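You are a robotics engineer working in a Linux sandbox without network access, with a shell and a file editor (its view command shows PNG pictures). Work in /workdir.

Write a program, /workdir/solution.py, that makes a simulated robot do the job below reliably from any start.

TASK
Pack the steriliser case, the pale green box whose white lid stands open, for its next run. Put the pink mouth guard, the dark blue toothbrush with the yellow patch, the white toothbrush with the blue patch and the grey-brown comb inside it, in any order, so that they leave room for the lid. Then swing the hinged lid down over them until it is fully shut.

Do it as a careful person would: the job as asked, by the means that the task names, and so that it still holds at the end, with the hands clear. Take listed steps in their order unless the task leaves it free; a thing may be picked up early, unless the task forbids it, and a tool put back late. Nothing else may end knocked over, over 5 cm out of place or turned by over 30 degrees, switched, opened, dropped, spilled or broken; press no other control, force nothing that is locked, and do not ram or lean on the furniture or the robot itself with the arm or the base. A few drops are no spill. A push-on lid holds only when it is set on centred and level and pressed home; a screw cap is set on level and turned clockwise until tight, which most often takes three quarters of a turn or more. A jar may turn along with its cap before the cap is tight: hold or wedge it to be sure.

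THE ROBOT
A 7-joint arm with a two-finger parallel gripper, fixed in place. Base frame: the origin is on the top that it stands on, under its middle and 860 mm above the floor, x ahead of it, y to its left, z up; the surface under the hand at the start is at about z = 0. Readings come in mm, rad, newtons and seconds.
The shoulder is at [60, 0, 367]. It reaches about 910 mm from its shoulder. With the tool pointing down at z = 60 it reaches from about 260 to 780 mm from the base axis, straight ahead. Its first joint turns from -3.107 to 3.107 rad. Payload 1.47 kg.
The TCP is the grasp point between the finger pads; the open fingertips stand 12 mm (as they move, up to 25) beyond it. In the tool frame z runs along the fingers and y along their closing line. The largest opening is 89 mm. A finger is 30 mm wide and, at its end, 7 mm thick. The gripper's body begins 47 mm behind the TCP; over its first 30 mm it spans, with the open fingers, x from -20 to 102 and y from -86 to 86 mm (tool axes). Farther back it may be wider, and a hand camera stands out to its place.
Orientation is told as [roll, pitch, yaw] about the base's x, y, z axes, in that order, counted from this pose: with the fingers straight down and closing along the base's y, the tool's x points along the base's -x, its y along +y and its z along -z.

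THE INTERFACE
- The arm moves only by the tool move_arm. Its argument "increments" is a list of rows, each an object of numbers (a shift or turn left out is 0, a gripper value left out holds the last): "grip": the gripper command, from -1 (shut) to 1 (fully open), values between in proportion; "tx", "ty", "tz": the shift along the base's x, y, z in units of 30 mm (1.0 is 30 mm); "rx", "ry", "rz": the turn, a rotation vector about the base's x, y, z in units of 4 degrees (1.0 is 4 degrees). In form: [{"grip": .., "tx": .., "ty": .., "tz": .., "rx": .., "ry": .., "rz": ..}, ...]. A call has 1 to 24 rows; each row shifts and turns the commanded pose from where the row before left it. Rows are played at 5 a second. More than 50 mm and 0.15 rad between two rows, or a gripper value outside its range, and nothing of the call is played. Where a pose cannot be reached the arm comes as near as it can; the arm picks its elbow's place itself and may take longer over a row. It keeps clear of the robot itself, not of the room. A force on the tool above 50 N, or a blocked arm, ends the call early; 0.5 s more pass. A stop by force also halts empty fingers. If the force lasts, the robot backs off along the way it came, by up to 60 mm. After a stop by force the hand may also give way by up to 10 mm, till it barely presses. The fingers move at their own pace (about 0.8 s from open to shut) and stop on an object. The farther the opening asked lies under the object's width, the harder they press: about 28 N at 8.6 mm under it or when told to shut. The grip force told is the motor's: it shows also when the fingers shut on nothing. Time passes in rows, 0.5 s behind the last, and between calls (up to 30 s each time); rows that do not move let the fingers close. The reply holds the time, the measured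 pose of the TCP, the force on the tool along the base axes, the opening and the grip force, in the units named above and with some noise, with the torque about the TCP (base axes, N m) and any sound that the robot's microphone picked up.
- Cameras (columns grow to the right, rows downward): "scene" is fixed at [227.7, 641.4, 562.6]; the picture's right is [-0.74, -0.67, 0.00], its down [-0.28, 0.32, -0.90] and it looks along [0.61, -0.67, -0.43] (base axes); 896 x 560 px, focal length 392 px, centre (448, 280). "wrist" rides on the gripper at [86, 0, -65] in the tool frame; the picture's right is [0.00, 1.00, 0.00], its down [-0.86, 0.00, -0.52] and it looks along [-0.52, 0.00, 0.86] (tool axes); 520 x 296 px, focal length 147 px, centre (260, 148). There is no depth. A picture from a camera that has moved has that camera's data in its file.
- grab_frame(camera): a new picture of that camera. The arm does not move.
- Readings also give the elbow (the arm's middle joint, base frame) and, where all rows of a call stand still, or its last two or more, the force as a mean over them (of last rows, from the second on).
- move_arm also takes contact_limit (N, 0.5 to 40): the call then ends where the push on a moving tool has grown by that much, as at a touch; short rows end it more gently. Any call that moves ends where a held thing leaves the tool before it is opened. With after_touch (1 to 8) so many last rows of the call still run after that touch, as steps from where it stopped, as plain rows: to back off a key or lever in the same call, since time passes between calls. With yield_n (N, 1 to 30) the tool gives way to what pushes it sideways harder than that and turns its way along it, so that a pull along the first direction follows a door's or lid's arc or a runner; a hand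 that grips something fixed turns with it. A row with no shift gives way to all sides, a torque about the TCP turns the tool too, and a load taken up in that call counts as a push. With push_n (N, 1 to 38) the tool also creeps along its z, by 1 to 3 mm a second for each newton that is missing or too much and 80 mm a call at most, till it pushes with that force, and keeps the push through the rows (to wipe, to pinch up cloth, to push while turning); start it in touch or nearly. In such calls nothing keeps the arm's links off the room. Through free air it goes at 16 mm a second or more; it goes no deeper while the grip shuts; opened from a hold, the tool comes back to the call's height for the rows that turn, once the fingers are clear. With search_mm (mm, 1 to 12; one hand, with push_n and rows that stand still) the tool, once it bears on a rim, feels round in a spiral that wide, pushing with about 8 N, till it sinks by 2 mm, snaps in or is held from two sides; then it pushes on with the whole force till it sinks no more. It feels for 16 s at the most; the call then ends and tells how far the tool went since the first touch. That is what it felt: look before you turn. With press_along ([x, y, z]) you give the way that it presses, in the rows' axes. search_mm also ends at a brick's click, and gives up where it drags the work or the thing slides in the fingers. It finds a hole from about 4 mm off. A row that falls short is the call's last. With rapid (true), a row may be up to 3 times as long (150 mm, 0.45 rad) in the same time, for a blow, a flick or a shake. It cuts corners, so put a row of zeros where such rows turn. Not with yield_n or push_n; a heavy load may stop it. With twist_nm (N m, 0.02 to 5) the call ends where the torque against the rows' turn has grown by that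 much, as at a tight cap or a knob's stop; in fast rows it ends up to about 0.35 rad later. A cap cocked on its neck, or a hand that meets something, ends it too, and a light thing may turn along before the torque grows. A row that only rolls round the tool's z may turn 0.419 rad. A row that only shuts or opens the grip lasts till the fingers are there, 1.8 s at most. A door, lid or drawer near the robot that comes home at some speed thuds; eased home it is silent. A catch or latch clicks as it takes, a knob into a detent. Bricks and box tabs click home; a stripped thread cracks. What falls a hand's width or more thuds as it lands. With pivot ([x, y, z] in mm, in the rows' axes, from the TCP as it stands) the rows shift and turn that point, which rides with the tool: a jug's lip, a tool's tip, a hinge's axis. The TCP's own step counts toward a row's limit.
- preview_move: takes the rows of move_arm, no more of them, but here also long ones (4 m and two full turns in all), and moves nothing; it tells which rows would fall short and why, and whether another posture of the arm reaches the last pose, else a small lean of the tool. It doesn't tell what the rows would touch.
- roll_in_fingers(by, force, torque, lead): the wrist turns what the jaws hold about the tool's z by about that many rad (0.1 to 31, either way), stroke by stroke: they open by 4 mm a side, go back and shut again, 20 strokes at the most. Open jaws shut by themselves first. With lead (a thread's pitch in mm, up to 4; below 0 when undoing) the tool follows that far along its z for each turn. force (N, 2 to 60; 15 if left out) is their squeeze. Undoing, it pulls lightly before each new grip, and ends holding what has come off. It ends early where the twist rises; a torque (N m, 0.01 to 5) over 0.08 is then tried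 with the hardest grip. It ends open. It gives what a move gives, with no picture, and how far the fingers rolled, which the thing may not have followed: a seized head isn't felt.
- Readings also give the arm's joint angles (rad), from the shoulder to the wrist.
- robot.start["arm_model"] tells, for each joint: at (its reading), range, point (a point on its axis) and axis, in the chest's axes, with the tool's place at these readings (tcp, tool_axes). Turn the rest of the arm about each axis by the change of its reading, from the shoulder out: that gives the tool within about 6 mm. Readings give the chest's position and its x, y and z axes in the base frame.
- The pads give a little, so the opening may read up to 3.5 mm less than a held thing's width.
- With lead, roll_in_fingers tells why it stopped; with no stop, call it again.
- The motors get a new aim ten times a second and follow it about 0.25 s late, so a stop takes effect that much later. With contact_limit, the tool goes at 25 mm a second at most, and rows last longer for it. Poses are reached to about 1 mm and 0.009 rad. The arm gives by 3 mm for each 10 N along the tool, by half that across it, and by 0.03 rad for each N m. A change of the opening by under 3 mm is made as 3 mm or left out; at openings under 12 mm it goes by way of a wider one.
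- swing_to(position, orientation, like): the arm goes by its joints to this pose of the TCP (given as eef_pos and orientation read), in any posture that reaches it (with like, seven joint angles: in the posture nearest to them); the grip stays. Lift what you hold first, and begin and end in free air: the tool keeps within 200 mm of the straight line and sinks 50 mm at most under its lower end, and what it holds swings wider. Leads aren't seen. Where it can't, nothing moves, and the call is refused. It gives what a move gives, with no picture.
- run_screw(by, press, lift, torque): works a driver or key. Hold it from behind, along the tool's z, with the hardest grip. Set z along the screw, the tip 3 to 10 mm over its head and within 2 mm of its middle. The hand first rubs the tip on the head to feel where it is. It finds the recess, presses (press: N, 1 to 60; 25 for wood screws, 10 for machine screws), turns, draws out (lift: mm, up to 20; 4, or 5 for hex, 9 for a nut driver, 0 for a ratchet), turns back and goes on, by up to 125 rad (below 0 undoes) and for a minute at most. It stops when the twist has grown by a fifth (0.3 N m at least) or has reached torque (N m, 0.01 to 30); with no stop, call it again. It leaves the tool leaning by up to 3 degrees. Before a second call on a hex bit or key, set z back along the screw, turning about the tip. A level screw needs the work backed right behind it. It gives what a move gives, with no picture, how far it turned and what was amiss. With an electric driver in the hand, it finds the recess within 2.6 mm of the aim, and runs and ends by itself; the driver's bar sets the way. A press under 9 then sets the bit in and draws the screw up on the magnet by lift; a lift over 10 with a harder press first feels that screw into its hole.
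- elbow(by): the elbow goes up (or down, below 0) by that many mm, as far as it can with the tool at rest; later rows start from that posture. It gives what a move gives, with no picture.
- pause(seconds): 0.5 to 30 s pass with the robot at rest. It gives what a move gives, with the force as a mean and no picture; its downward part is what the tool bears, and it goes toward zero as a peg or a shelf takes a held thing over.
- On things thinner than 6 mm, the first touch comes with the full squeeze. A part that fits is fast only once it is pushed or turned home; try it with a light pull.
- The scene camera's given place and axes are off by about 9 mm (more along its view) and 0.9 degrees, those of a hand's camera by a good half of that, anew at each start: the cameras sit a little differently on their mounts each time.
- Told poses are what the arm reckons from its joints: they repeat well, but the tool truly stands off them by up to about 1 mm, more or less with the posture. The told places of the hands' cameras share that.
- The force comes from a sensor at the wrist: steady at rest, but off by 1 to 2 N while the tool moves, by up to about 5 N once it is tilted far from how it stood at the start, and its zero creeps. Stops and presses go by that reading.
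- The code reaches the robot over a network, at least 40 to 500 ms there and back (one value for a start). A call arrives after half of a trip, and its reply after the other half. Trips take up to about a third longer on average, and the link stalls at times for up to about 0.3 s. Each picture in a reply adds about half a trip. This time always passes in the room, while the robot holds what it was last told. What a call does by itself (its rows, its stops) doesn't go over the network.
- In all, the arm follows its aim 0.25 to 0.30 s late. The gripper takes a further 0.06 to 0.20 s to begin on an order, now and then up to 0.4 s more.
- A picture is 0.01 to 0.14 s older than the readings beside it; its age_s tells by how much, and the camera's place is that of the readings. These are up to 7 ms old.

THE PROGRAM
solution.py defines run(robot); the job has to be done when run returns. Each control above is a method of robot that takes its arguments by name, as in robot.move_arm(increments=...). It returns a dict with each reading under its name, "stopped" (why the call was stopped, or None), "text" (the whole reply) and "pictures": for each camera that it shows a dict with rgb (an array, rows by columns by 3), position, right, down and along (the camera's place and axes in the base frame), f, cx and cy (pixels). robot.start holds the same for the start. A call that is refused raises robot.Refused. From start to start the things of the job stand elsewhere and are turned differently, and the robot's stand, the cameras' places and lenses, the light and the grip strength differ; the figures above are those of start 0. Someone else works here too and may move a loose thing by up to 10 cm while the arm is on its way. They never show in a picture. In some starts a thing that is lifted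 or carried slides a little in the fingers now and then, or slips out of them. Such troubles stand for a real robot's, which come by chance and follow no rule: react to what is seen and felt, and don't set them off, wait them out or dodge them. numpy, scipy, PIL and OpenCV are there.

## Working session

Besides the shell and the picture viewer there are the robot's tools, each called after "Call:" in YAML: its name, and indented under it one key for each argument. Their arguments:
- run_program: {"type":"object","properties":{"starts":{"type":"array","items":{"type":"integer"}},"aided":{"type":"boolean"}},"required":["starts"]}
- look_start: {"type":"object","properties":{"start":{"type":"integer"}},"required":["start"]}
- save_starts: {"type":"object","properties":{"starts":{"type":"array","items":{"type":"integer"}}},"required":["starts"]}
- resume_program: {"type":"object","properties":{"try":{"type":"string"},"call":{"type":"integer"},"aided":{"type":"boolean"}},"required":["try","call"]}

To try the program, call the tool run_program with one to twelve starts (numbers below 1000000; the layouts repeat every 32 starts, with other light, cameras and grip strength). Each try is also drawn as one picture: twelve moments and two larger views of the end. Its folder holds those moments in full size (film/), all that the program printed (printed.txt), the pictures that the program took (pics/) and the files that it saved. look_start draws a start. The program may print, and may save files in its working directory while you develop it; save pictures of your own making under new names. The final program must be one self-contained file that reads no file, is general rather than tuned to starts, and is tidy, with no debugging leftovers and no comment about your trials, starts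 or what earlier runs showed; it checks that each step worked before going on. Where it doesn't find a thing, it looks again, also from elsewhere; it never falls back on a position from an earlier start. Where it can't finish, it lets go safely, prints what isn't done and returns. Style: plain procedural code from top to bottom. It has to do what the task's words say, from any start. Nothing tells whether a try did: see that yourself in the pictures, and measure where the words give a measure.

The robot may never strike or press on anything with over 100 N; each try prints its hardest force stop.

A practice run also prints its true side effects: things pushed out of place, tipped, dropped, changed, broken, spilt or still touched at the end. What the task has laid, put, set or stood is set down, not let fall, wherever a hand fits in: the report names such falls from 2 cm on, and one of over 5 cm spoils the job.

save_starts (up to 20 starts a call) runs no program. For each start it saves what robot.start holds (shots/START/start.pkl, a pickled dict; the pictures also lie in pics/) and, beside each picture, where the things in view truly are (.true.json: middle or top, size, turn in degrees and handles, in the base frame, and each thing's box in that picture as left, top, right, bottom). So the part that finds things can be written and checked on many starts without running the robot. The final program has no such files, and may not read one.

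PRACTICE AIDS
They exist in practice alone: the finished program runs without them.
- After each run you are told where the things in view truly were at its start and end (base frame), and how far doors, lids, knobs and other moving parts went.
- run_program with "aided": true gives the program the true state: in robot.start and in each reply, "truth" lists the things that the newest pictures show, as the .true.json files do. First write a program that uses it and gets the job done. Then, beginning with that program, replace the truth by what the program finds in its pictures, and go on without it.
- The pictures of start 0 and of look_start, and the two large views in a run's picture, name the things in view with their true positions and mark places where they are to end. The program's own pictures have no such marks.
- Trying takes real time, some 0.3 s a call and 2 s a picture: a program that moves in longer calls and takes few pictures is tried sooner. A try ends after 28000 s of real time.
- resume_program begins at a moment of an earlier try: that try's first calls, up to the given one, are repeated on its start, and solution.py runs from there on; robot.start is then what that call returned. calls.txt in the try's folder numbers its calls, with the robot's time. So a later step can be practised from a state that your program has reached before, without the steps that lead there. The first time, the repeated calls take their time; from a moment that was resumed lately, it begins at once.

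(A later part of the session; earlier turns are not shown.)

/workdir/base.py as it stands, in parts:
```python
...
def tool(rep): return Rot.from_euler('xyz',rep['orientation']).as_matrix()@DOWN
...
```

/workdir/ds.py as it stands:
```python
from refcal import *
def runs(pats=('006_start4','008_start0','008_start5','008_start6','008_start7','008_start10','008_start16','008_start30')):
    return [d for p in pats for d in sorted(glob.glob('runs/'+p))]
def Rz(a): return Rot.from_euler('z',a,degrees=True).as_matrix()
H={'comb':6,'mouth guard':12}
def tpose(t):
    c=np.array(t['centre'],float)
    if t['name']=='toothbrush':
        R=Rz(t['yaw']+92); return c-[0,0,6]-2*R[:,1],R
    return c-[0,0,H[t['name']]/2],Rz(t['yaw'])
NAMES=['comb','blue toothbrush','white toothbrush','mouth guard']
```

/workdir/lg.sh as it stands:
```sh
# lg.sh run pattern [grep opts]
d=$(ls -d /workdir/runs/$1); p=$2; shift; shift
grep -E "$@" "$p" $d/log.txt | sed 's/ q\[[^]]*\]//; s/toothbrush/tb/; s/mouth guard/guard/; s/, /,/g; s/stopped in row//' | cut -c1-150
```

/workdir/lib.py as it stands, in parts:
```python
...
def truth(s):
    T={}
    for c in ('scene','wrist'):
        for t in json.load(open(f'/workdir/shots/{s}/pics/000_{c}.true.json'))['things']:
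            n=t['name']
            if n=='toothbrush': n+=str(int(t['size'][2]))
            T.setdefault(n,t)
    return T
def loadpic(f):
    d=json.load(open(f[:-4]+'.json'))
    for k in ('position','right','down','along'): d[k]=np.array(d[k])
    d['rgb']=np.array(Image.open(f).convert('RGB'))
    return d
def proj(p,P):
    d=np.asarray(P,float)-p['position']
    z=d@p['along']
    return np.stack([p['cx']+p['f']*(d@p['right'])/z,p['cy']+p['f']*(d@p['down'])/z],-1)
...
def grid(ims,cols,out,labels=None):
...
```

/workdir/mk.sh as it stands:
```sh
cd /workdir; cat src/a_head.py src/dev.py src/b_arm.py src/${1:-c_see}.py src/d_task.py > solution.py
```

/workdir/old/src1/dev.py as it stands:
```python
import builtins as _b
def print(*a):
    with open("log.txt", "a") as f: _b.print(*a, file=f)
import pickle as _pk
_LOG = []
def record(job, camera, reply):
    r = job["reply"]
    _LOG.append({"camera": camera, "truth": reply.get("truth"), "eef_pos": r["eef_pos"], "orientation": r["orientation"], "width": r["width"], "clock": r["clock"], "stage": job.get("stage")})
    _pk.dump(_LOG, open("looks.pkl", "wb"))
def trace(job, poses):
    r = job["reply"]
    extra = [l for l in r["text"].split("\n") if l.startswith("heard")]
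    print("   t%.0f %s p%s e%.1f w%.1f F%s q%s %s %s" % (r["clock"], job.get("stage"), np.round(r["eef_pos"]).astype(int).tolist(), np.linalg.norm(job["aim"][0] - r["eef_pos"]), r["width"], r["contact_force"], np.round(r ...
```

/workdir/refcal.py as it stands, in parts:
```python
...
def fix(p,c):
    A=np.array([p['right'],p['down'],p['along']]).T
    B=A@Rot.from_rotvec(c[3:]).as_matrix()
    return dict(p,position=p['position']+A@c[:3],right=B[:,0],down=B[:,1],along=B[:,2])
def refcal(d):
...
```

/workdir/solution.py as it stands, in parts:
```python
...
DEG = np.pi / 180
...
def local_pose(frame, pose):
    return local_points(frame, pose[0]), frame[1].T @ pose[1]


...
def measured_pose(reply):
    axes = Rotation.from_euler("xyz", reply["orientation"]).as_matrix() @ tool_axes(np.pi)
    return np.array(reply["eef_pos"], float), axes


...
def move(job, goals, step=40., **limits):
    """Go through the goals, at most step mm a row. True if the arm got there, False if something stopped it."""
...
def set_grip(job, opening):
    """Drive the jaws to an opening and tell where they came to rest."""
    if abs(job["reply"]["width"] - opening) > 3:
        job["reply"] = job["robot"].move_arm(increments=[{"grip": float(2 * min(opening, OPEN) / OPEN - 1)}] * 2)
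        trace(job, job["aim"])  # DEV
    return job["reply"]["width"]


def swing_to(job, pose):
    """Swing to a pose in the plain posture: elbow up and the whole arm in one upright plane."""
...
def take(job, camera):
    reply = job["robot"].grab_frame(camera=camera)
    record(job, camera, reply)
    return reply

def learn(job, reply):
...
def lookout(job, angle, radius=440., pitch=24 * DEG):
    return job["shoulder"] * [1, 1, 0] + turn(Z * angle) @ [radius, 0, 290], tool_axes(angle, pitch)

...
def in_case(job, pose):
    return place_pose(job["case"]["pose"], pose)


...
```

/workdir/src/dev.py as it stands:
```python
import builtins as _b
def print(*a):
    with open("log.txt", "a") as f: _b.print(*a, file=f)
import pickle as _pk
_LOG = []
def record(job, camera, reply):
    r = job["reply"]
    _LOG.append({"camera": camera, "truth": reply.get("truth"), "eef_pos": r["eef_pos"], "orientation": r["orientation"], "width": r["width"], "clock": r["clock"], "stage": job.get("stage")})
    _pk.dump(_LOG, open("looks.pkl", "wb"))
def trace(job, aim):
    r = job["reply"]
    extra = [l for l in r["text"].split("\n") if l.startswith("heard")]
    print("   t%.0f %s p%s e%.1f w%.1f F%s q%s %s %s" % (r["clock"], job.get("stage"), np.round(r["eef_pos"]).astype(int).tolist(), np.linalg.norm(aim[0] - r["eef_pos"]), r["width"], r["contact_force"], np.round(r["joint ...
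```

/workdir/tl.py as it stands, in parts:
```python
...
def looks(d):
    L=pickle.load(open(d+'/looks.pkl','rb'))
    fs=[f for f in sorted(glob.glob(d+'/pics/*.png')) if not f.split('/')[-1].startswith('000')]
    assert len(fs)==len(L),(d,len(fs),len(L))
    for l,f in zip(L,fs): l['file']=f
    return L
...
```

```bash
cd /workdir; python - <<'E'
from tl import *
for d in ('runs/009_start34','runs/009_start44'):
    last=None
    for l in looks(d):
        v=[(t['name'][-6:],t['centre'],t['yaw'],t['tilt']) for t in l['truth'] if t['name'] in('UV steriliser plug',)]
        if v and v!=last: print(l['file'][-13:-4],int(l['clock']),l['stage'],v); last=v
for s in range(32):
    t=truth(s).get('UV steriliser plug')
    if t: print(s,t['centre'],t['yaw'],t['tilt'])
E
python tl.py 009_start44 | cut -c1-200; ls runs/009_start44/pics | grep png | head -8
```

```text
008_wrist 8 survey [('r plug', [423.0, 45.0, 22.0], -135.0, 3)]
077_wrist 100 lost comb [('r plug', [374.0, 42.0, 29.0], -70.0, 159)]
106_wrist 151 hover blue toothbrush [('r plug', [374.0, 41.0, 28.0], -69.0, 161)]
197_wrist 336 end [('r plug', [375.0, 36.0, 26.0], -67.0, 167)]
008_wrist 9 survey [('r plug', [422.0, -4.0, 22.0], -135.0, 7)]
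048_wrist 79 laid comb [('r plug', [371.0, -17.0, 29.0], -67.0, 154)]
077_wrist 131 laid blue toothbrush [('r plug', [371.0, -16.0, 29.0], -67.0, 154)]
134_wrist 245 laid mouth guard [('r plug', [371.0, -16.0, 29.0], -67.0, 153)]
152_wrist 291 end [('r plug', [370.0, -15.0, 29.0], -67.0, 151)]
1 [421.0, 42.0, 22.0] -134.0 1
2 [423.0, 45.0, 22.0] -135.0 3
6 [350.0, -466.0, 22.0] -180.0 3
17 [615.0, -49.0, 22.0] -135.0 1
20 [580.0, -85.0, 22.0] -135.0 1
23 [403.0, 60.0, 20.0] -137.0 19
25 [-51.0, -617.0, 22.0] 134.0 2
runs/009_start44
  031 43 lifted comb  | comb (361, 463, 43, -42, 0, 40, 47)
  038 62 carry comb  | comb (487, 115, 110, -53, 2, 105, 115) inhand [ 0.  0. 23.]
  048 79 laid comb  | UV st (458, 110, 38, 127, 2, 0, 76) | comb (473, 101, 24, -53, 2, 20, 29) | lid (105.0,)
  062 100 lifted blue toothbrush  | blue  (381, 314, 46, -47, 90, 39, 53)
  068 114 carry blue toothbrush  | blue  (479, 127, 113, -136, 92, 104, 123) inhand [-13.  -4.  20.]
  077 131 laid blue toothbrush  | blue  (451, 106, 27, -125, 91, 18, 35) | comb (476, 103, 25, -53, 2, 20, 30)
  090 153 lifted white toothbrush  | white (314, 335, 45, -47, 90, 38, 52)
  097 169 carry white toothbrush  | white (480, 128, 112, -124, 92, 103, 121) inhand [-13.  -3.  21.]
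  105 185 laid white toothbrush  | white (472, 122, 31, -142, 91, 18, 43) | comb (476, 103, 25, -53, 2, 20, 29)
  119 210 lifted mouth guard  | mouth (255, 169, 46, -173, 0, 39, 52)
  126 230 carry mouth guard  | mouth (454, 141, 111, 112, 2, 104, 119) inhand [-5. -7. 20.]
  134 245 laid mouth guard  | mouth (432, 128, 36, 106, 14, 25, 48) | blue  (451, 106, 27, -114, 92, 18, 35) | comb (476, 103, 24, -53, 2, 20, 29)
  152 291 end  | mouth (419, 119, 31, 94, 13, 16, 45) | UV st (457, 110, 38, 127, 2, 0, 76) | blue  (450, 106, 27, -113, 92, 18, 35) | white (472, 122, 31, -141, 91, 18, 43) | comb (475, 103, 24, -52,
000_scene.png
000_wrist.png
005_wrist.png
008_wrist.png
012_wrist.png
016_wrist.png
022_wrist.png
026_wrist.png
```

```bash
cd /workdir; sh mk.sh c_truth; cat >> solution.py <<'E'

def run(robot):
    job = {"robot": robot, "reply": robot.start, "aim": measured_pose(robot.start), "seen": {}, "failed": [], "case": None,
           "shoulder": np.add(robot.start["chest position"], robot.start["arm_model"]["point"][1])}
    swing_to(job, lookout(job, -22 * DEG, pitch=10 * DEG))
    for i in range(12):
        r = take(job, "wrist")
        print(r["clock"], [(t["centre"], t.get("yaw"), t.get("tilt"), t.get("now")) for t in r["truth"] if t["name"] in ("UV steriliser plug", "UV steriliser lid")])
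        job["reply"] = robot.pause(seconds=10)
E
```

```text
(no output)
```

Call:
run_program:
  starts: [44]
  aided: true

```text
start 44: the program crashed; ended at 4 s after 2 calls; force stops 0; side effects: none; picture: runs/010_start44/film.png
truly, at the start (base frame, mm): mouth guard middle [258.0, 164.0, 6.0], turned -173.0 degrees; UV steriliser middle [458.0, 109.0, 38.0], turned 127.0 degrees; toothbrush middle [383.0, 314.0, 6.0], turned -47.0 degrees; toothbrush middle [315.0, 334.0, 6.0], turned -47.0 degrees; comb middle [361.0, 463.0, 3.0], turned -42.0 degrees; UV steriliser lid middle [387.0, 58.0, 147.0], turned to 103.7 degrees (shut 0.0, open 105.0)
truly, at the end (base frame, mm): mouth guard middle [258.0, 164.0, 6.0], turned -173.0 degrees; UV steriliser middle [458.0, 109.0, 38.0], turned 127.0 degrees; toothbrush middle [383.0, 314.0, 6.0], turned -47.0 degrees; toothbrush middle [315.0, 334.0, 6.0], turned -47.0 degrees; comb middle [361.0, 463.0, 3.0], turned -42.0 degrees; UV steriliser lid middle [387.0, 58.0, 147.0], turned to 103.7 degrees (shut 0.0, open 105.0); nail lamp start button middle [438.0, -184.0, 94.0], slid to -0.0 (shut 0.0, open 3.0); nail lamp plug middle [526.0, -342.0, 130.0], turned -135.0 degrees; nail lamp middle [437.0, -182.0, 46.0], turned -135.0 degrees; nail lamp cord middle [510.0, -303.0, 29.0]; UV steriliser plug middle [422.0, -4.0, 22.0], turned -135.0 degrees; UV steriliser cord middle [446.0, 34.0, 19.0]; nail polish bottle middle [240.0, -141.0, 36.0], turned -135.0 degrees; red gel nail stand middle [339.0, 14.0, 13.0], turned -135.0 degrees; wax warmer middle [251.0, -336.0, 58.0], turned -135.0 degrees; wax warmer dial middle [186.0, -271.0, 43.0], turned to 0.0 degrees (shut 0.0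, open 240.0)
truly, parts that move: UV steriliser lid turns from 0 (shut) to 105 (open) degrees: 103.7 at the start, 103.7 to 103.7 on the way, 103.7 at the end; nail lamp start button slides from 0 (shut) to 3 (open) mm: -0 at the start, -0 to -0 on the way, -0 at the end; wax warmer dial turns from 0 (shut) to 240 (open) degrees: 0 at the start, 0 to 0 on the way, 0 at the end
Traceback (most recent call last):
  File "solution.py", line 640, in run
    print(r["clock"], [(t["centre"], t.get("yaw"), t.get("tilt"), t.get("now")) for t in r["truth"] if t["name"] in ("UV steriliser plug", "UV steriliser lid")])
          ~^^^^^^^^^
KeyError: 'clock'
```

```bash
cd /workdir; cat runs/010_start44/log.txt
```

```text
   t4 None p[467, -165, 290] e0.7 w88.8 F[0.0, 0.1, 0.3] q[-0.3, -0.2, -0.1, 2.4, -0.0, 0.8, 0.0]  
```

```bash
cd /workdir; sed -i 's/print(r\["clock"\], \[(t/print(job["reply"]["clock"], [(t/' solution.py
```

```text
(no output)
```

Call:
run_program:
  starts: [44]
  aided: true

```text
start 44: the program ran to its end; ended at 140 s after 25 calls; force stops 0; side effects: none; picture: runs/011_start44/film.png
truly, at the start (base frame, mm): mouth guard middle [258.0, 164.0, 6.0], turned -173.0 degrees; UV steriliser middle [458.0, 109.0, 38.0], turned 127.0 degrees; toothbrush middle [383.0, 314.0, 6.0], turned -47.0 degrees; toothbrush middle [315.0, 334.0, 6.0], turned -47.0 degrees; comb middle [361.0, 463.0, 3.0], turned -42.0 degrees; UV steriliser lid middle [387.0, 58.0, 147.0], turned to 103.7 degrees (shut 0.0, open 105.0)
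truly, at the end (base frame, mm): mouth guard middle [258.0, 164.0, 6.0], turned -173.0 degrees; UV steriliser middle [458.0, 109.0, 38.0], turned 127.0 degrees; toothbrush middle [383.0, 314.0, 6.0], turned -47.0 degrees; toothbrush middle [315.0, 334.0, 6.0], turned -47.0 degrees; comb middle [361.0, 463.0, 3.0], turned -42.0 degrees; UV steriliser lid middle [387.0, 58.0, 147.0], turned to 103.7 degrees (shut 0.0, open 105.0); nail lamp start button middle [438.0, -184.0, 94.0], slid to -0.0 (shut 0.0, open 3.0); nail lamp plug middle [526.0, -342.0, 130.0], turned -135.0 degrees; nail lamp middle [437.0, -182.0, 46.0], turned -135.0 degrees; nail lamp cord middle [510.0, -303.0, 29.0]; UV steriliser plug middle [422.0, -4.0, 22.0], turned -135.0 degrees; UV steriliser cord middle [446.0, 34.0, 19.0]; nail polish bottle middle [240.0, -141.0, 36.0], turned -135.0 degrees; red gel nail stand middle [339.0, 14.0, 13.0], turned -135.0 degrees; wax warmer middle [251.0, -336.0, 58.0], turned -135.0 degrees; wax warmer dial middle [186.0, -271.0, 43.0], turned to 0.0 degrees (shut 0.0, open 240.0)
truly, parts that move: UV steriliser lid turns from 0 (shut) to 105 (open) degrees: 103.7 at the start, 103.7 to 103.7 on the way, 103.7 at the end; nail lamp start button slides from 0 (shut) to 3 (open) mm: -0 at the start, -0 to -0 on the way, -0 at the end; wax warmer dial turns from 0 (shut) to 240 (open) degrees: 0 at the start, 0 to 0 on the way, 0 at the end
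```

```bash
cd /workdir; cat runs/011_start44/log.txt
```

```text
   t4 None p[467, -165, 290] e0.7 w88.8 F[0.0, 0.1, 0.3] q[-0.3, -0.2, -0.1, 2.4, -0.0, 0.8, 0.0]  
3.5 [([387.0, 58.0, 147.0], None, None, 103.7), ([422.0, -4.0, 22.0], -135.0, 7, None)]
14.8 [([387.0, 58.0, 147.0], None, None, 103.7), ([422.0, -4.0, 22.0], -135.0, 7, None)]
26.2 [([387.0, 58.0, 147.0], None, None, 103.7), ([422.0, -4.0, 22.0], -135.0, 7, None)]
37.5 [([387.0, 58.0, 147.0], None, None, 103.7), ([422.0, -4.0, 22.0], -135.0, 7, None)]
48.9 [([387.0, 58.0, 147.0], None, None, 103.7), ([422.0, -4.0, 22.0], -135.0, 7, None)]
60.2 [([387.0, 58.0, 147.0], None, None, 103.7), ([422.0, -4.0, 22.0], -135.0, 7, None)]
71.6 [([387.0, 58.0, 147.0], None, None, 103.7), ([422.0, -4.0, 22.0], -135.0, 7, None)]
82.9 [([387.0, 58.0, 147.0], None, None, 103.7), ([422.0, -4.0, 22.0], -135.0, 7, None)]
94.3 [([387.0, 58.0, 147.0], None, None, 103.7), ([422.0, -4.0, 22.0], -135.0, 7, None)]
105.7 [([387.0, 58.0, 147.0], None, None, 103.7), ([422.0, -4.0, 22.0], -135.0, 7, None)]
117.0 [([387.0, 58.0, 147.0], None, None, 103.7), ([422.0, -4.0, 22.0], -135.0, 7, None)]
128.3 [([387.0, 58.0, 147.0], None, None, 103.7), ([422.0, -4.0, 22.0], -135.0, 7, None)]
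```

```bash
cd /workdir; sh lg.sh 009_start44 "lower comb|height comb|laid comb|release comb"; sed -n 36,48p runs/009_start44/calls.txt | cut -c1-100; sh mk.sh c_truth; cat >> solution.py <<'E'

def run(robot):
    job = {"robot": robot, "reply": robot.start, "aim": measured_pose(robot.start), "seen": {}, "failed": [], "case": None, "shoulder": np.array([60., 0, 367])}
    def tell():
        r = take(job, "wrist"); learn(job, r)
        print(job["reply"]["clock"], [(t["name"][-5:], t["centre"], t.get("tilt"), t.get("now")) for t in r["truth"] if t["name"] in ("comb", "UV steriliser", "UV steriliser plug", "UV steriliser lid")])
    tell()
    axes = local_pose(job["case"]["pose"], job["aim"])[1]
    move(job, [in_case(job, (np.array([-15., -11, z]), axes)) for z in (115, 52)], 5., contact_limit=2)
    tell(); job["reply"] = robot.pause(seconds=10); tell()
    move(job, [in_case(job, (np.array([-15., -11, 40]), axes))], 0.6, contact_limit=0.8)
    tell(); set_grip(job, 38); tell()
    move(job, [in_case(job, (np.array([-15., -11, z]), axes)) for z in (115, 280)], 10.)
    move(job, [lookout(job, -10 * DEG, pitch=10 * DEG)])
    for i in range(4):
        tell(); job["reply"] = robot.pause(seconds=10)
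E
```

```text
  release comb (0,0,0,[-15.0,-7.0,44.0],5,25,3)
  release comb (0,0,0,[-15.0,-6.0,43.0],5,25,3)
   t68 lower comb p[472,102,74] e1.7 w30.0 F[-0.2,-0.1,0.2]  
   t73 lower comb p[473,102,47] e6.3 w30.0 F[-0.4,-0.1,0.4]  TOUCH
  height comb 0.2 [0.06,0.01,0.0]
   t74 lower comb p[473,102,47] e0.1 w38.9 F[-0.1,-0.3,0.2]  
   t76 lower comb p[486,114,133] e0.8 w38.9 F[-0.1,-0.1,0.2]  
   t78 lower comb p[486,114,190] e0.3 w38.9 F[0.0,-0.5,0.4]  
   t80 lower comb p[486,115,190] e0.7 w88.4 F[-0.2,-0.3,0.1]  
36 79.6 s move_arm
37 79.9 s grab_frame
38 80.8 s preview_move
39 82.7 s move_arm
40 85.9 s move_arm
41 86.2 s grab_frame
42 87.1 s preview_move
43 93.4 s move_arm
44 93.7 s grab_frame
45 97.0 s move_arm
46 98.7 s move_arm
47 100.7 s move_arm
48 101.1 s grab_frame
```

Call:
resume_program:
  try: "runs/009_start44"
  call: 37
  aided: true

```text
start 44: the program ran to its end; ended at 158 s after 19 calls; force stops 0; side effects: uv box plug tipped; picture: runs/012_start44/film.png
truly, at the start (base frame, mm): mouth guard middle [258.0, 164.0, 6.0], turned -173.0 degrees; UV steriliser middle [458.0, 109.0, 38.0], turned 127.0 degrees; toothbrush middle [383.0, 314.0, 6.0], turned -47.0 degrees; toothbrush middle [315.0, 334.0, 6.0], turned -47.0 degrees; comb middle [361.0, 463.0, 3.0], turned -42.0 degrees; UV steriliser lid middle [387.0, 58.0, 147.0], turned to 103.7 degrees (shut 0.0, open 105.0)
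truly, at the end (base frame, mm): mouth guard middle [258.0, 164.0, 6.0], turned -173.0 degrees; UV steriliser middle [456.0, 109.0, 38.0], turned 128.0 degrees; toothbrush middle [383.0, 314.0, 6.0], turned -47.0 degrees; toothbrush middle [315.0, 334.0, 6.0], turned -47.0 degrees; comb middle [472.0, 101.0, 24.0], turned -51.0 degrees; UV steriliser lid middle [384.0, 57.0, 146.0], turned to 105.0 degrees (shut 0.0, open 105.0); nail lamp start button middle [438.0, -184.0, 94.0], slid to -0.0 (shut 0.0, open 3.0); nail lamp middle [437.0, -182.0, 46.0], turned -135.0 degrees; UV steriliser cord middle [445.0, 30.0, 17.0]; UV steriliser plug middle [371.0, -15.0, 29.0], turned -68.0 degrees; nail lamp plug middle [526.0, -342.0, 130.0], turned -135.0 degrees; red gel nail stand middle [339.0, 14.0, 13.0], turned -135.0 degrees; nail lamp cord middle [510.0, -303.0, 29.0]; nail polish bottle middle [240.0, -141.0, 36.0], turned -135.0 degrees; teal gel nail stand middle [233.0, -21.0, 13.0], turned -135.0 degrees; nail polish bottle middle [184.0, -113.0, 36.0], turned -115.0 degrees
truly, parts that move: UV steriliser lid turns from 0 (shut) to 105 (open) degrees: 103.7 at the start, 103.7 to 105 on the way, 105 at the end; ultrasonic bath start button slides from 0 (shut) to 3 (open) mm: -0 at the start, -0 to -0 on the way, -0 at the end; nail lamp start button slides from 0 (shut) to 3 (open) mm: -0 at the start, -0 to -0 on the way, -0 at the end; ultrasonic bath lid turns from 0 (shut) to 105 (open) degrees: -0 at the start, -0 to -0 on the way, -0 at the end; wax warmer dial turns from 0 (shut) to 240 (open) degrees: 0 at the start, 0 to 0 on the way, 0 at the end
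```

```bash
cd /workdir; sh lg.sh "012*" . | cut -c1-150; grep -v "^   t" runs/012*/log.txt | sed 's/None//g; s/\.0//g' | tail -4
```

```text
79.9 [('liser',[458.0,110.0,38.0],2,None),('comb',[473.0,101.0,24.0],2,None),('r lid',[385.0,59.0,146.0],None,105.0),(' plug',[371.0,-17.0,29.0],154,N
   t86 None p[476,106,85] e10.6 w88.8 F[-0.5,-0.1,1.6]  TOUCH
86.2 [('liser',[458.0,110.0,38.0],2,None),('comb',[473.0,101.0,24.0],2,None),('r lid',[385.0,59.0,146.0],None,105.0),(' plug',[371.0,-17.0,29.0],155,N
97.5 [('liser',[458.0,110.0,38.0],2,None),('comb',[473.0,101.0,24.0],2,None),('r lid',[385.0,59.0,146.0],None,105.0),(' plug',[371.0,-17.0,29.0],155,N
   t100 None p[476,106,86] e14.6 w88.8 F[-0.4,-0.3,1.2]  TOUCH
99.5 [('liser',[458.0,110.0,38.0],2,None),('comb',[473.0,101.0,24.0],2,None),('r lid',[385.0,59.0,146.0],None,105.0),(' plug',[371.0,-17.0,29.0],155,N
   t102 None p[476,106,85] e0.8 w37.7 F[-0.5,-0.2,0.2]  
101.9 [('liser',[456.0,109.0,38.0],2,None),('comb',[472.0,101.0,24.0],2,None),('r lid',[384.0,57.0,146.0],None,105.0),(' plug',[371.0,-15.0,29.0],150,
   t108 None p[469,109,283] e0.8 w37.7 F[-0.4,-0.2,0.0]  
   t112 None p[494,-78,289] e1.9 w37.7 F[-0.4,-0.2,0.2]  
112.2 [('liser',[456.0,109.0,38.0],2,None),('comb',[472.0,101.0,24.0],2,None),('r lid',[384.0,57.0,146.0],None,105.0),(' plug',[371.0,-15.0,29.0],150,
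123.5 [('liser',[456.0,109.0,38.0],2,None),('comb',[472.0,101.0,24.0],2,None),('r lid',[384.0,57.0,146.0],None,105.0),(' plug',[371.0,-15.0,29.0],150,
134.9 [('liser',[456.0,109.0,38.0],2,None),('comb',[472.0,101.0,24.0],2,None),('r lid',[384.0,57.0,146.0],None,105.0),(' plug',[371.0,-15.0,29.0],150,
146.3 [('liser',[456.0,109.0,38.0],2,None),('comb',[472.0,101.0,24.0],2,None),('r lid',[384.0,57.0,146.0],None,105.0),(' plug',[371.0,-15.0,29.0],150,
112.2 [('liser', [456, 109, 38], 2, ), ('comb', [472, 101, 24], 2, ), ('r lid', [384, 57, 146], , 105), (' plug', [371, -15, 29], 150, )]
123.5 [('liser', [456, 109, 38], 2, ), ('comb', [472, 101, 24], 2, ), ('r lid', [384, 57, 146], , 105), (' plug', [371, -15, 29], 150, )]
134.9 [('liser', [456, 109, 38], 2, ), ('comb', [472, 101, 24], 2, ), ('r lid', [384, 57, 146], , 105), (' plug', [371, -15, 29], 150, )]
146.3 [('liser', [456, 109, 38], 2, ), ('comb', [472, 101, 24], 2, ), ('r lid', [384, 57, 146], , 105), (' plug', [371, -15, 29], 150, )]
```

```bash
cd /workdir; sed -n 27,32p runs/009_start44/calls.txt
```

```text
27 46.3 s move_arm
28 58.9 s move_arm
29 62.8 s move_arm
30 63.1 s grab_frame
31 67.8 s move_arm
32 72.6 s move_arm
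```

Call:
resume_program:
  try: "runs/009_start44"
  call: 29
  aided: true

```text
start 44: the program ran to its end; ended at 143 s after 20 calls; force stops 0; side effects: none; picture: runs/013_start44/film.png
truly, at the start (base frame, mm): mouth guard middle [258.0, 164.0, 6.0], turned -173.0 degrees; UV steriliser middle [458.0, 109.0, 38.0], turned 127.0 degrees; toothbrush middle [383.0, 314.0, 6.0], turned -47.0 degrees; toothbrush middle [315.0, 334.0, 6.0], turned -47.0 degrees; comb middle [361.0, 463.0, 3.0], turned -42.0 degrees; UV steriliser lid middle [387.0, 58.0, 147.0], turned to 103.7 degrees (shut 0.0, open 105.0)
truly, at the end (base frame, mm): mouth guard middle [258.0, 164.0, 6.0], turned -173.0 degrees; UV steriliser middle [458.0, 109.0, 38.0], turned 127.0 degrees; toothbrush middle [383.0, 314.0, 6.0], turned -47.0 degrees; toothbrush middle [315.0, 334.0, 6.0], turned -47.0 degrees; comb middle [476.0, 103.0, 24.0], turned -53.0 degrees; UV steriliser lid middle [387.0, 58.0, 147.0], turned to 103.7 degrees (shut 0.0, open 105.0); nail lamp start button middle [438.0, -184.0, 94.0], slid to -0.0 (shut 0.0, open 3.0); nail lamp middle [437.0, -182.0, 46.0], turned -135.0 degrees; UV steriliser plug middle [422.0, -4.0, 22.0], turned -135.0 degrees; UV steriliser cord middle [446.0, 34.0, 19.0]; nail lamp plug middle [526.0, -342.0, 130.0], turned -135.0 degrees; red gel nail stand middle [339.0, 14.0, 13.0], turned -135.0 degrees; nail lamp cord middle [510.0, -303.0, 29.0]; nail polish bottle middle [240.0, -141.0, 36.0], turned -135.0 degrees; teal gel nail stand middle [233.0, -21.0, 13.0], turned -135.0 degrees; nail polish bottle middle [184.0, -113.0, 36.0], turned -115.0 degrees
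truly, parts that move: UV steriliser lid turns from 0 (shut) to 105 (open) degrees: 103.7 at the start, 103.7 to 103.7 on the way, 103.7 at the end; ultrasonic bath start button slides from 0 (shut) to 3 (open) mm: -0 at the start, -0 to -0 on the way, -0 at the end; nail lamp start button slides from 0 (shut) to 3 (open) mm: -0 at the start, -0 to -0 on the way, -0 at the end; ultrasonic bath lid turns from 0 (shut) to 105 (open) degrees: -0 at the start, -0 to -0 on the way, -0 at the end; wax warmer dial turns from 0 (shut) to 240 (open) degrees: 0 at the start, 0 to 0 on the way, 0 at the end
```

```bash
cd /workdir; cat runs/013*/log.txt | sed 's/None//g; s/\.0//g; s/ q\[[^]]*\]//; s/, /,/g' | cut -c1-150
```

```text
62.8 [('liser',[458,109,38],2,),('comb',[487,115,110],2,),('r lid',[387,58,147],,103.7),(' plug',[422,-4,22],7,)]
   t68  p[476,104,55] e0.5 w30 F[-0.2,-0.1,0.2]  
67.8 [('liser',[458,109,38],2,),('comb',[476,104,33],2,),('r lid',[387,58,147],,103.7),(' plug',[422,-4,22],7,)]
79.2 [('liser',[458,109,38],2,),('comb',[476,104,33],2,),('r lid',[387,58,147],,103.7),(' plug',[422,-4,22],7,)]
   t84  p[476,104,47] e4 w30 F[0,-0.3,0.5]  TOUCH
83.5 [('liser',[458,109,38],2,),('comb',[476,103,25],2,),('r lid',[387,58,147],,103.7),(' plug',[422,-4,22],7,)]
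   t86  p[476,104,47] e0.1 w38.1 F[-0.1,-0.2,0.1]  
85.5 [('liser',[458,109,38],2,),('comb',[476,103,24],2,),('r lid',[387,58,147],,103.7),(' plug',[422,-4,22],7,)]
   t92  p[471,109,274] e0.9 w38.1 F[-0.3,-0.1,0.2]  
   t93  p[470,109,284] e1 w38.1 F[-0.4,-0.3,0.1]  
   t98  p[494,-77,289] e1 w38.1 F[-0.1,0.1,0.2]  
97.5 [('liser',[458,109,38],2,),('comb',[476,103,24],2,),('r lid',[387,58,147],,103.7),(' plug',[422,-4,22],7,)]
108.9 [('liser',[458,109,38],2,),('comb',[476,103,24],2,),('r lid',[387,58,147],,103.7),(' plug',[422,-4,22],7,)]
120.3 [('liser',[458,109,38],2,),('comb',[476,103,24],2,),('r lid',[387,58,147],,103.7),(' plug',[422,-4,22],7,)]
131.7 [('liser',[458,109,38],2,),('comb',[476,103,24],2,),('r lid',[387,58,147],,103.7),(' plug',[422,-4,22],7,)]
```

```bash
cd /workdir; export OMP_NUM_THREADS=1; ls -d runs/009* | xargs -P2 -n1 python refcal.py; sed -i "s/'008_start30')):/'008_start30','009*')):/" ds.py
```

```text
runs/009_start34 11165 2878 0.21 [ 0.9 -4.3  3. ] [-0.1  -0.77 -0.38]
runs/009_start33 11815 2685 0.26 [-1.7 -4.4 -8. ] [-0.44  0.13 -0.27]
runs/009_start35 5924 1576 0.24 [-1.  -1.4 -9.8] [-0.77  0.18  0.14]
runs/009_start38 4357 1222 0.17 [ 0.4 -1.   1.9] [-0.12  0.39 -0.06]
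runs/009_start40 7041 2035 0.22 [2.  1.4 5. ] [-0.15 -0.52  0.07]
runs/009_start41 8410 2758 0.21 [-1.8 -3.5 -6.6] [-0.24 -0.38  0.08]
runs/009_start44 3714 1388 0.14 [ -1.2  -1.2 -10.6] [-0.27 -0.06 -0.18]
runs/009_start43 9364 2081 0.18 [3.9 4.  4. ] [-0.22 -0.15  0.29]
runs/009_start49 6725 1867 0.29 [-1.1  5.   7.5] [-0.22 -0.08  0.58]
runs/009_start59 6774 1483 0.28 [-3.1 -2.5  8.7] [ 0.37  0.3  -0.07]
runs/009_start57 10260 467 0.9 [  -9.8 -137.7  -93.9] [-10.87   3.5   -4.39]
runs/009_start60 7473 1349 0.29 [-0.9  1.3  5. ] [-0.6   0.42 -0.52]
```

```bash
cd /workdir; python - <<'E'
from ds import *
ims=[]
for d in runs()[4:16]:
    c=refcal(d); L=[l for l in looks(d) if l['camera']=='wrist' and l['stage']=='survey']
    P=[loadpic(l['file']) for l in L]+[loadpic(d+'/pics/000_wrist.png')]
    p=fix(P[0],c); l=L[0]
    im=np.max([q['rgb'] for q in P],axis=0)
    im=(255*(im/255.)**.6).astype(np.uint8)
    K=4; x0,y0=110,160
    im=cv2.resize(im[y0:y0+100,x0:x0+130],None,fx=K,fy=K,interpolation=cv2.INTER_CUBIC)
    R=tool(l); w=l['width']/2
    def pt(q): return tuple(np.round((proj(p,np.array(l['eef_pos'])+R@q)-[x0,y0])*K).astype(int).tolist())
    for s in(-1,):
        for q in [(15,w,12.3),(-15,w,12.3),(15,w+7,12.3),(-15,w,-10),(-15,w,0),(15,w+7,0),(15,w+14,-10),(0,w,12.3)]:
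            cv2.circle(im,pt(np.array(q)*[1,s,1]),2,(0,255,0),-1)
    ims.append(im)
grid(ims,3,'v/m.jpg')
A=np.array([P[0]['right'],P[0]['down'],P[0]['along']]); print(A@R,(P[0]['position']-l['eef_pos'])@R,{k:v for k,v in P[0].items() if k not in('rgb',)})
print([loadpic(d+'/pics/000_wrist.png')['f'] for d in runs()])
E
```

```text
[[-3.95329506e-04  1.00005159e+00  2.04983131e-03]
 [-8.55688422e-01  5.90381590e-04 -5.17560118e-01]
 [-5.17580958e-01 -1.92714643e-03  8.55617156e-01]] [ 86.16512384  -0.27965723 -64.32467043] {'position': array([260.6, 450.1, 382.5]), 'right': array([ 0.9159, -0.4015, -0.0057]), 'down': array([-0.3975, -0.9083,  0.1306]), 'along': array([-0.0576, -0.1174, -0.9914]), 'f': 147.3, 'cx': 260.0, 'cy': 148.0, 'age_s': 0.049}
[147.3, 147.3, 147.3, 147.3, 147.3, 147.3, 147.3, 147.3, 147.3, 147.3, 147.3, 147.3, 147.3, 147.3, 147.3, 147.3, 147.3, 147.3, 147.3, 147.3]
```

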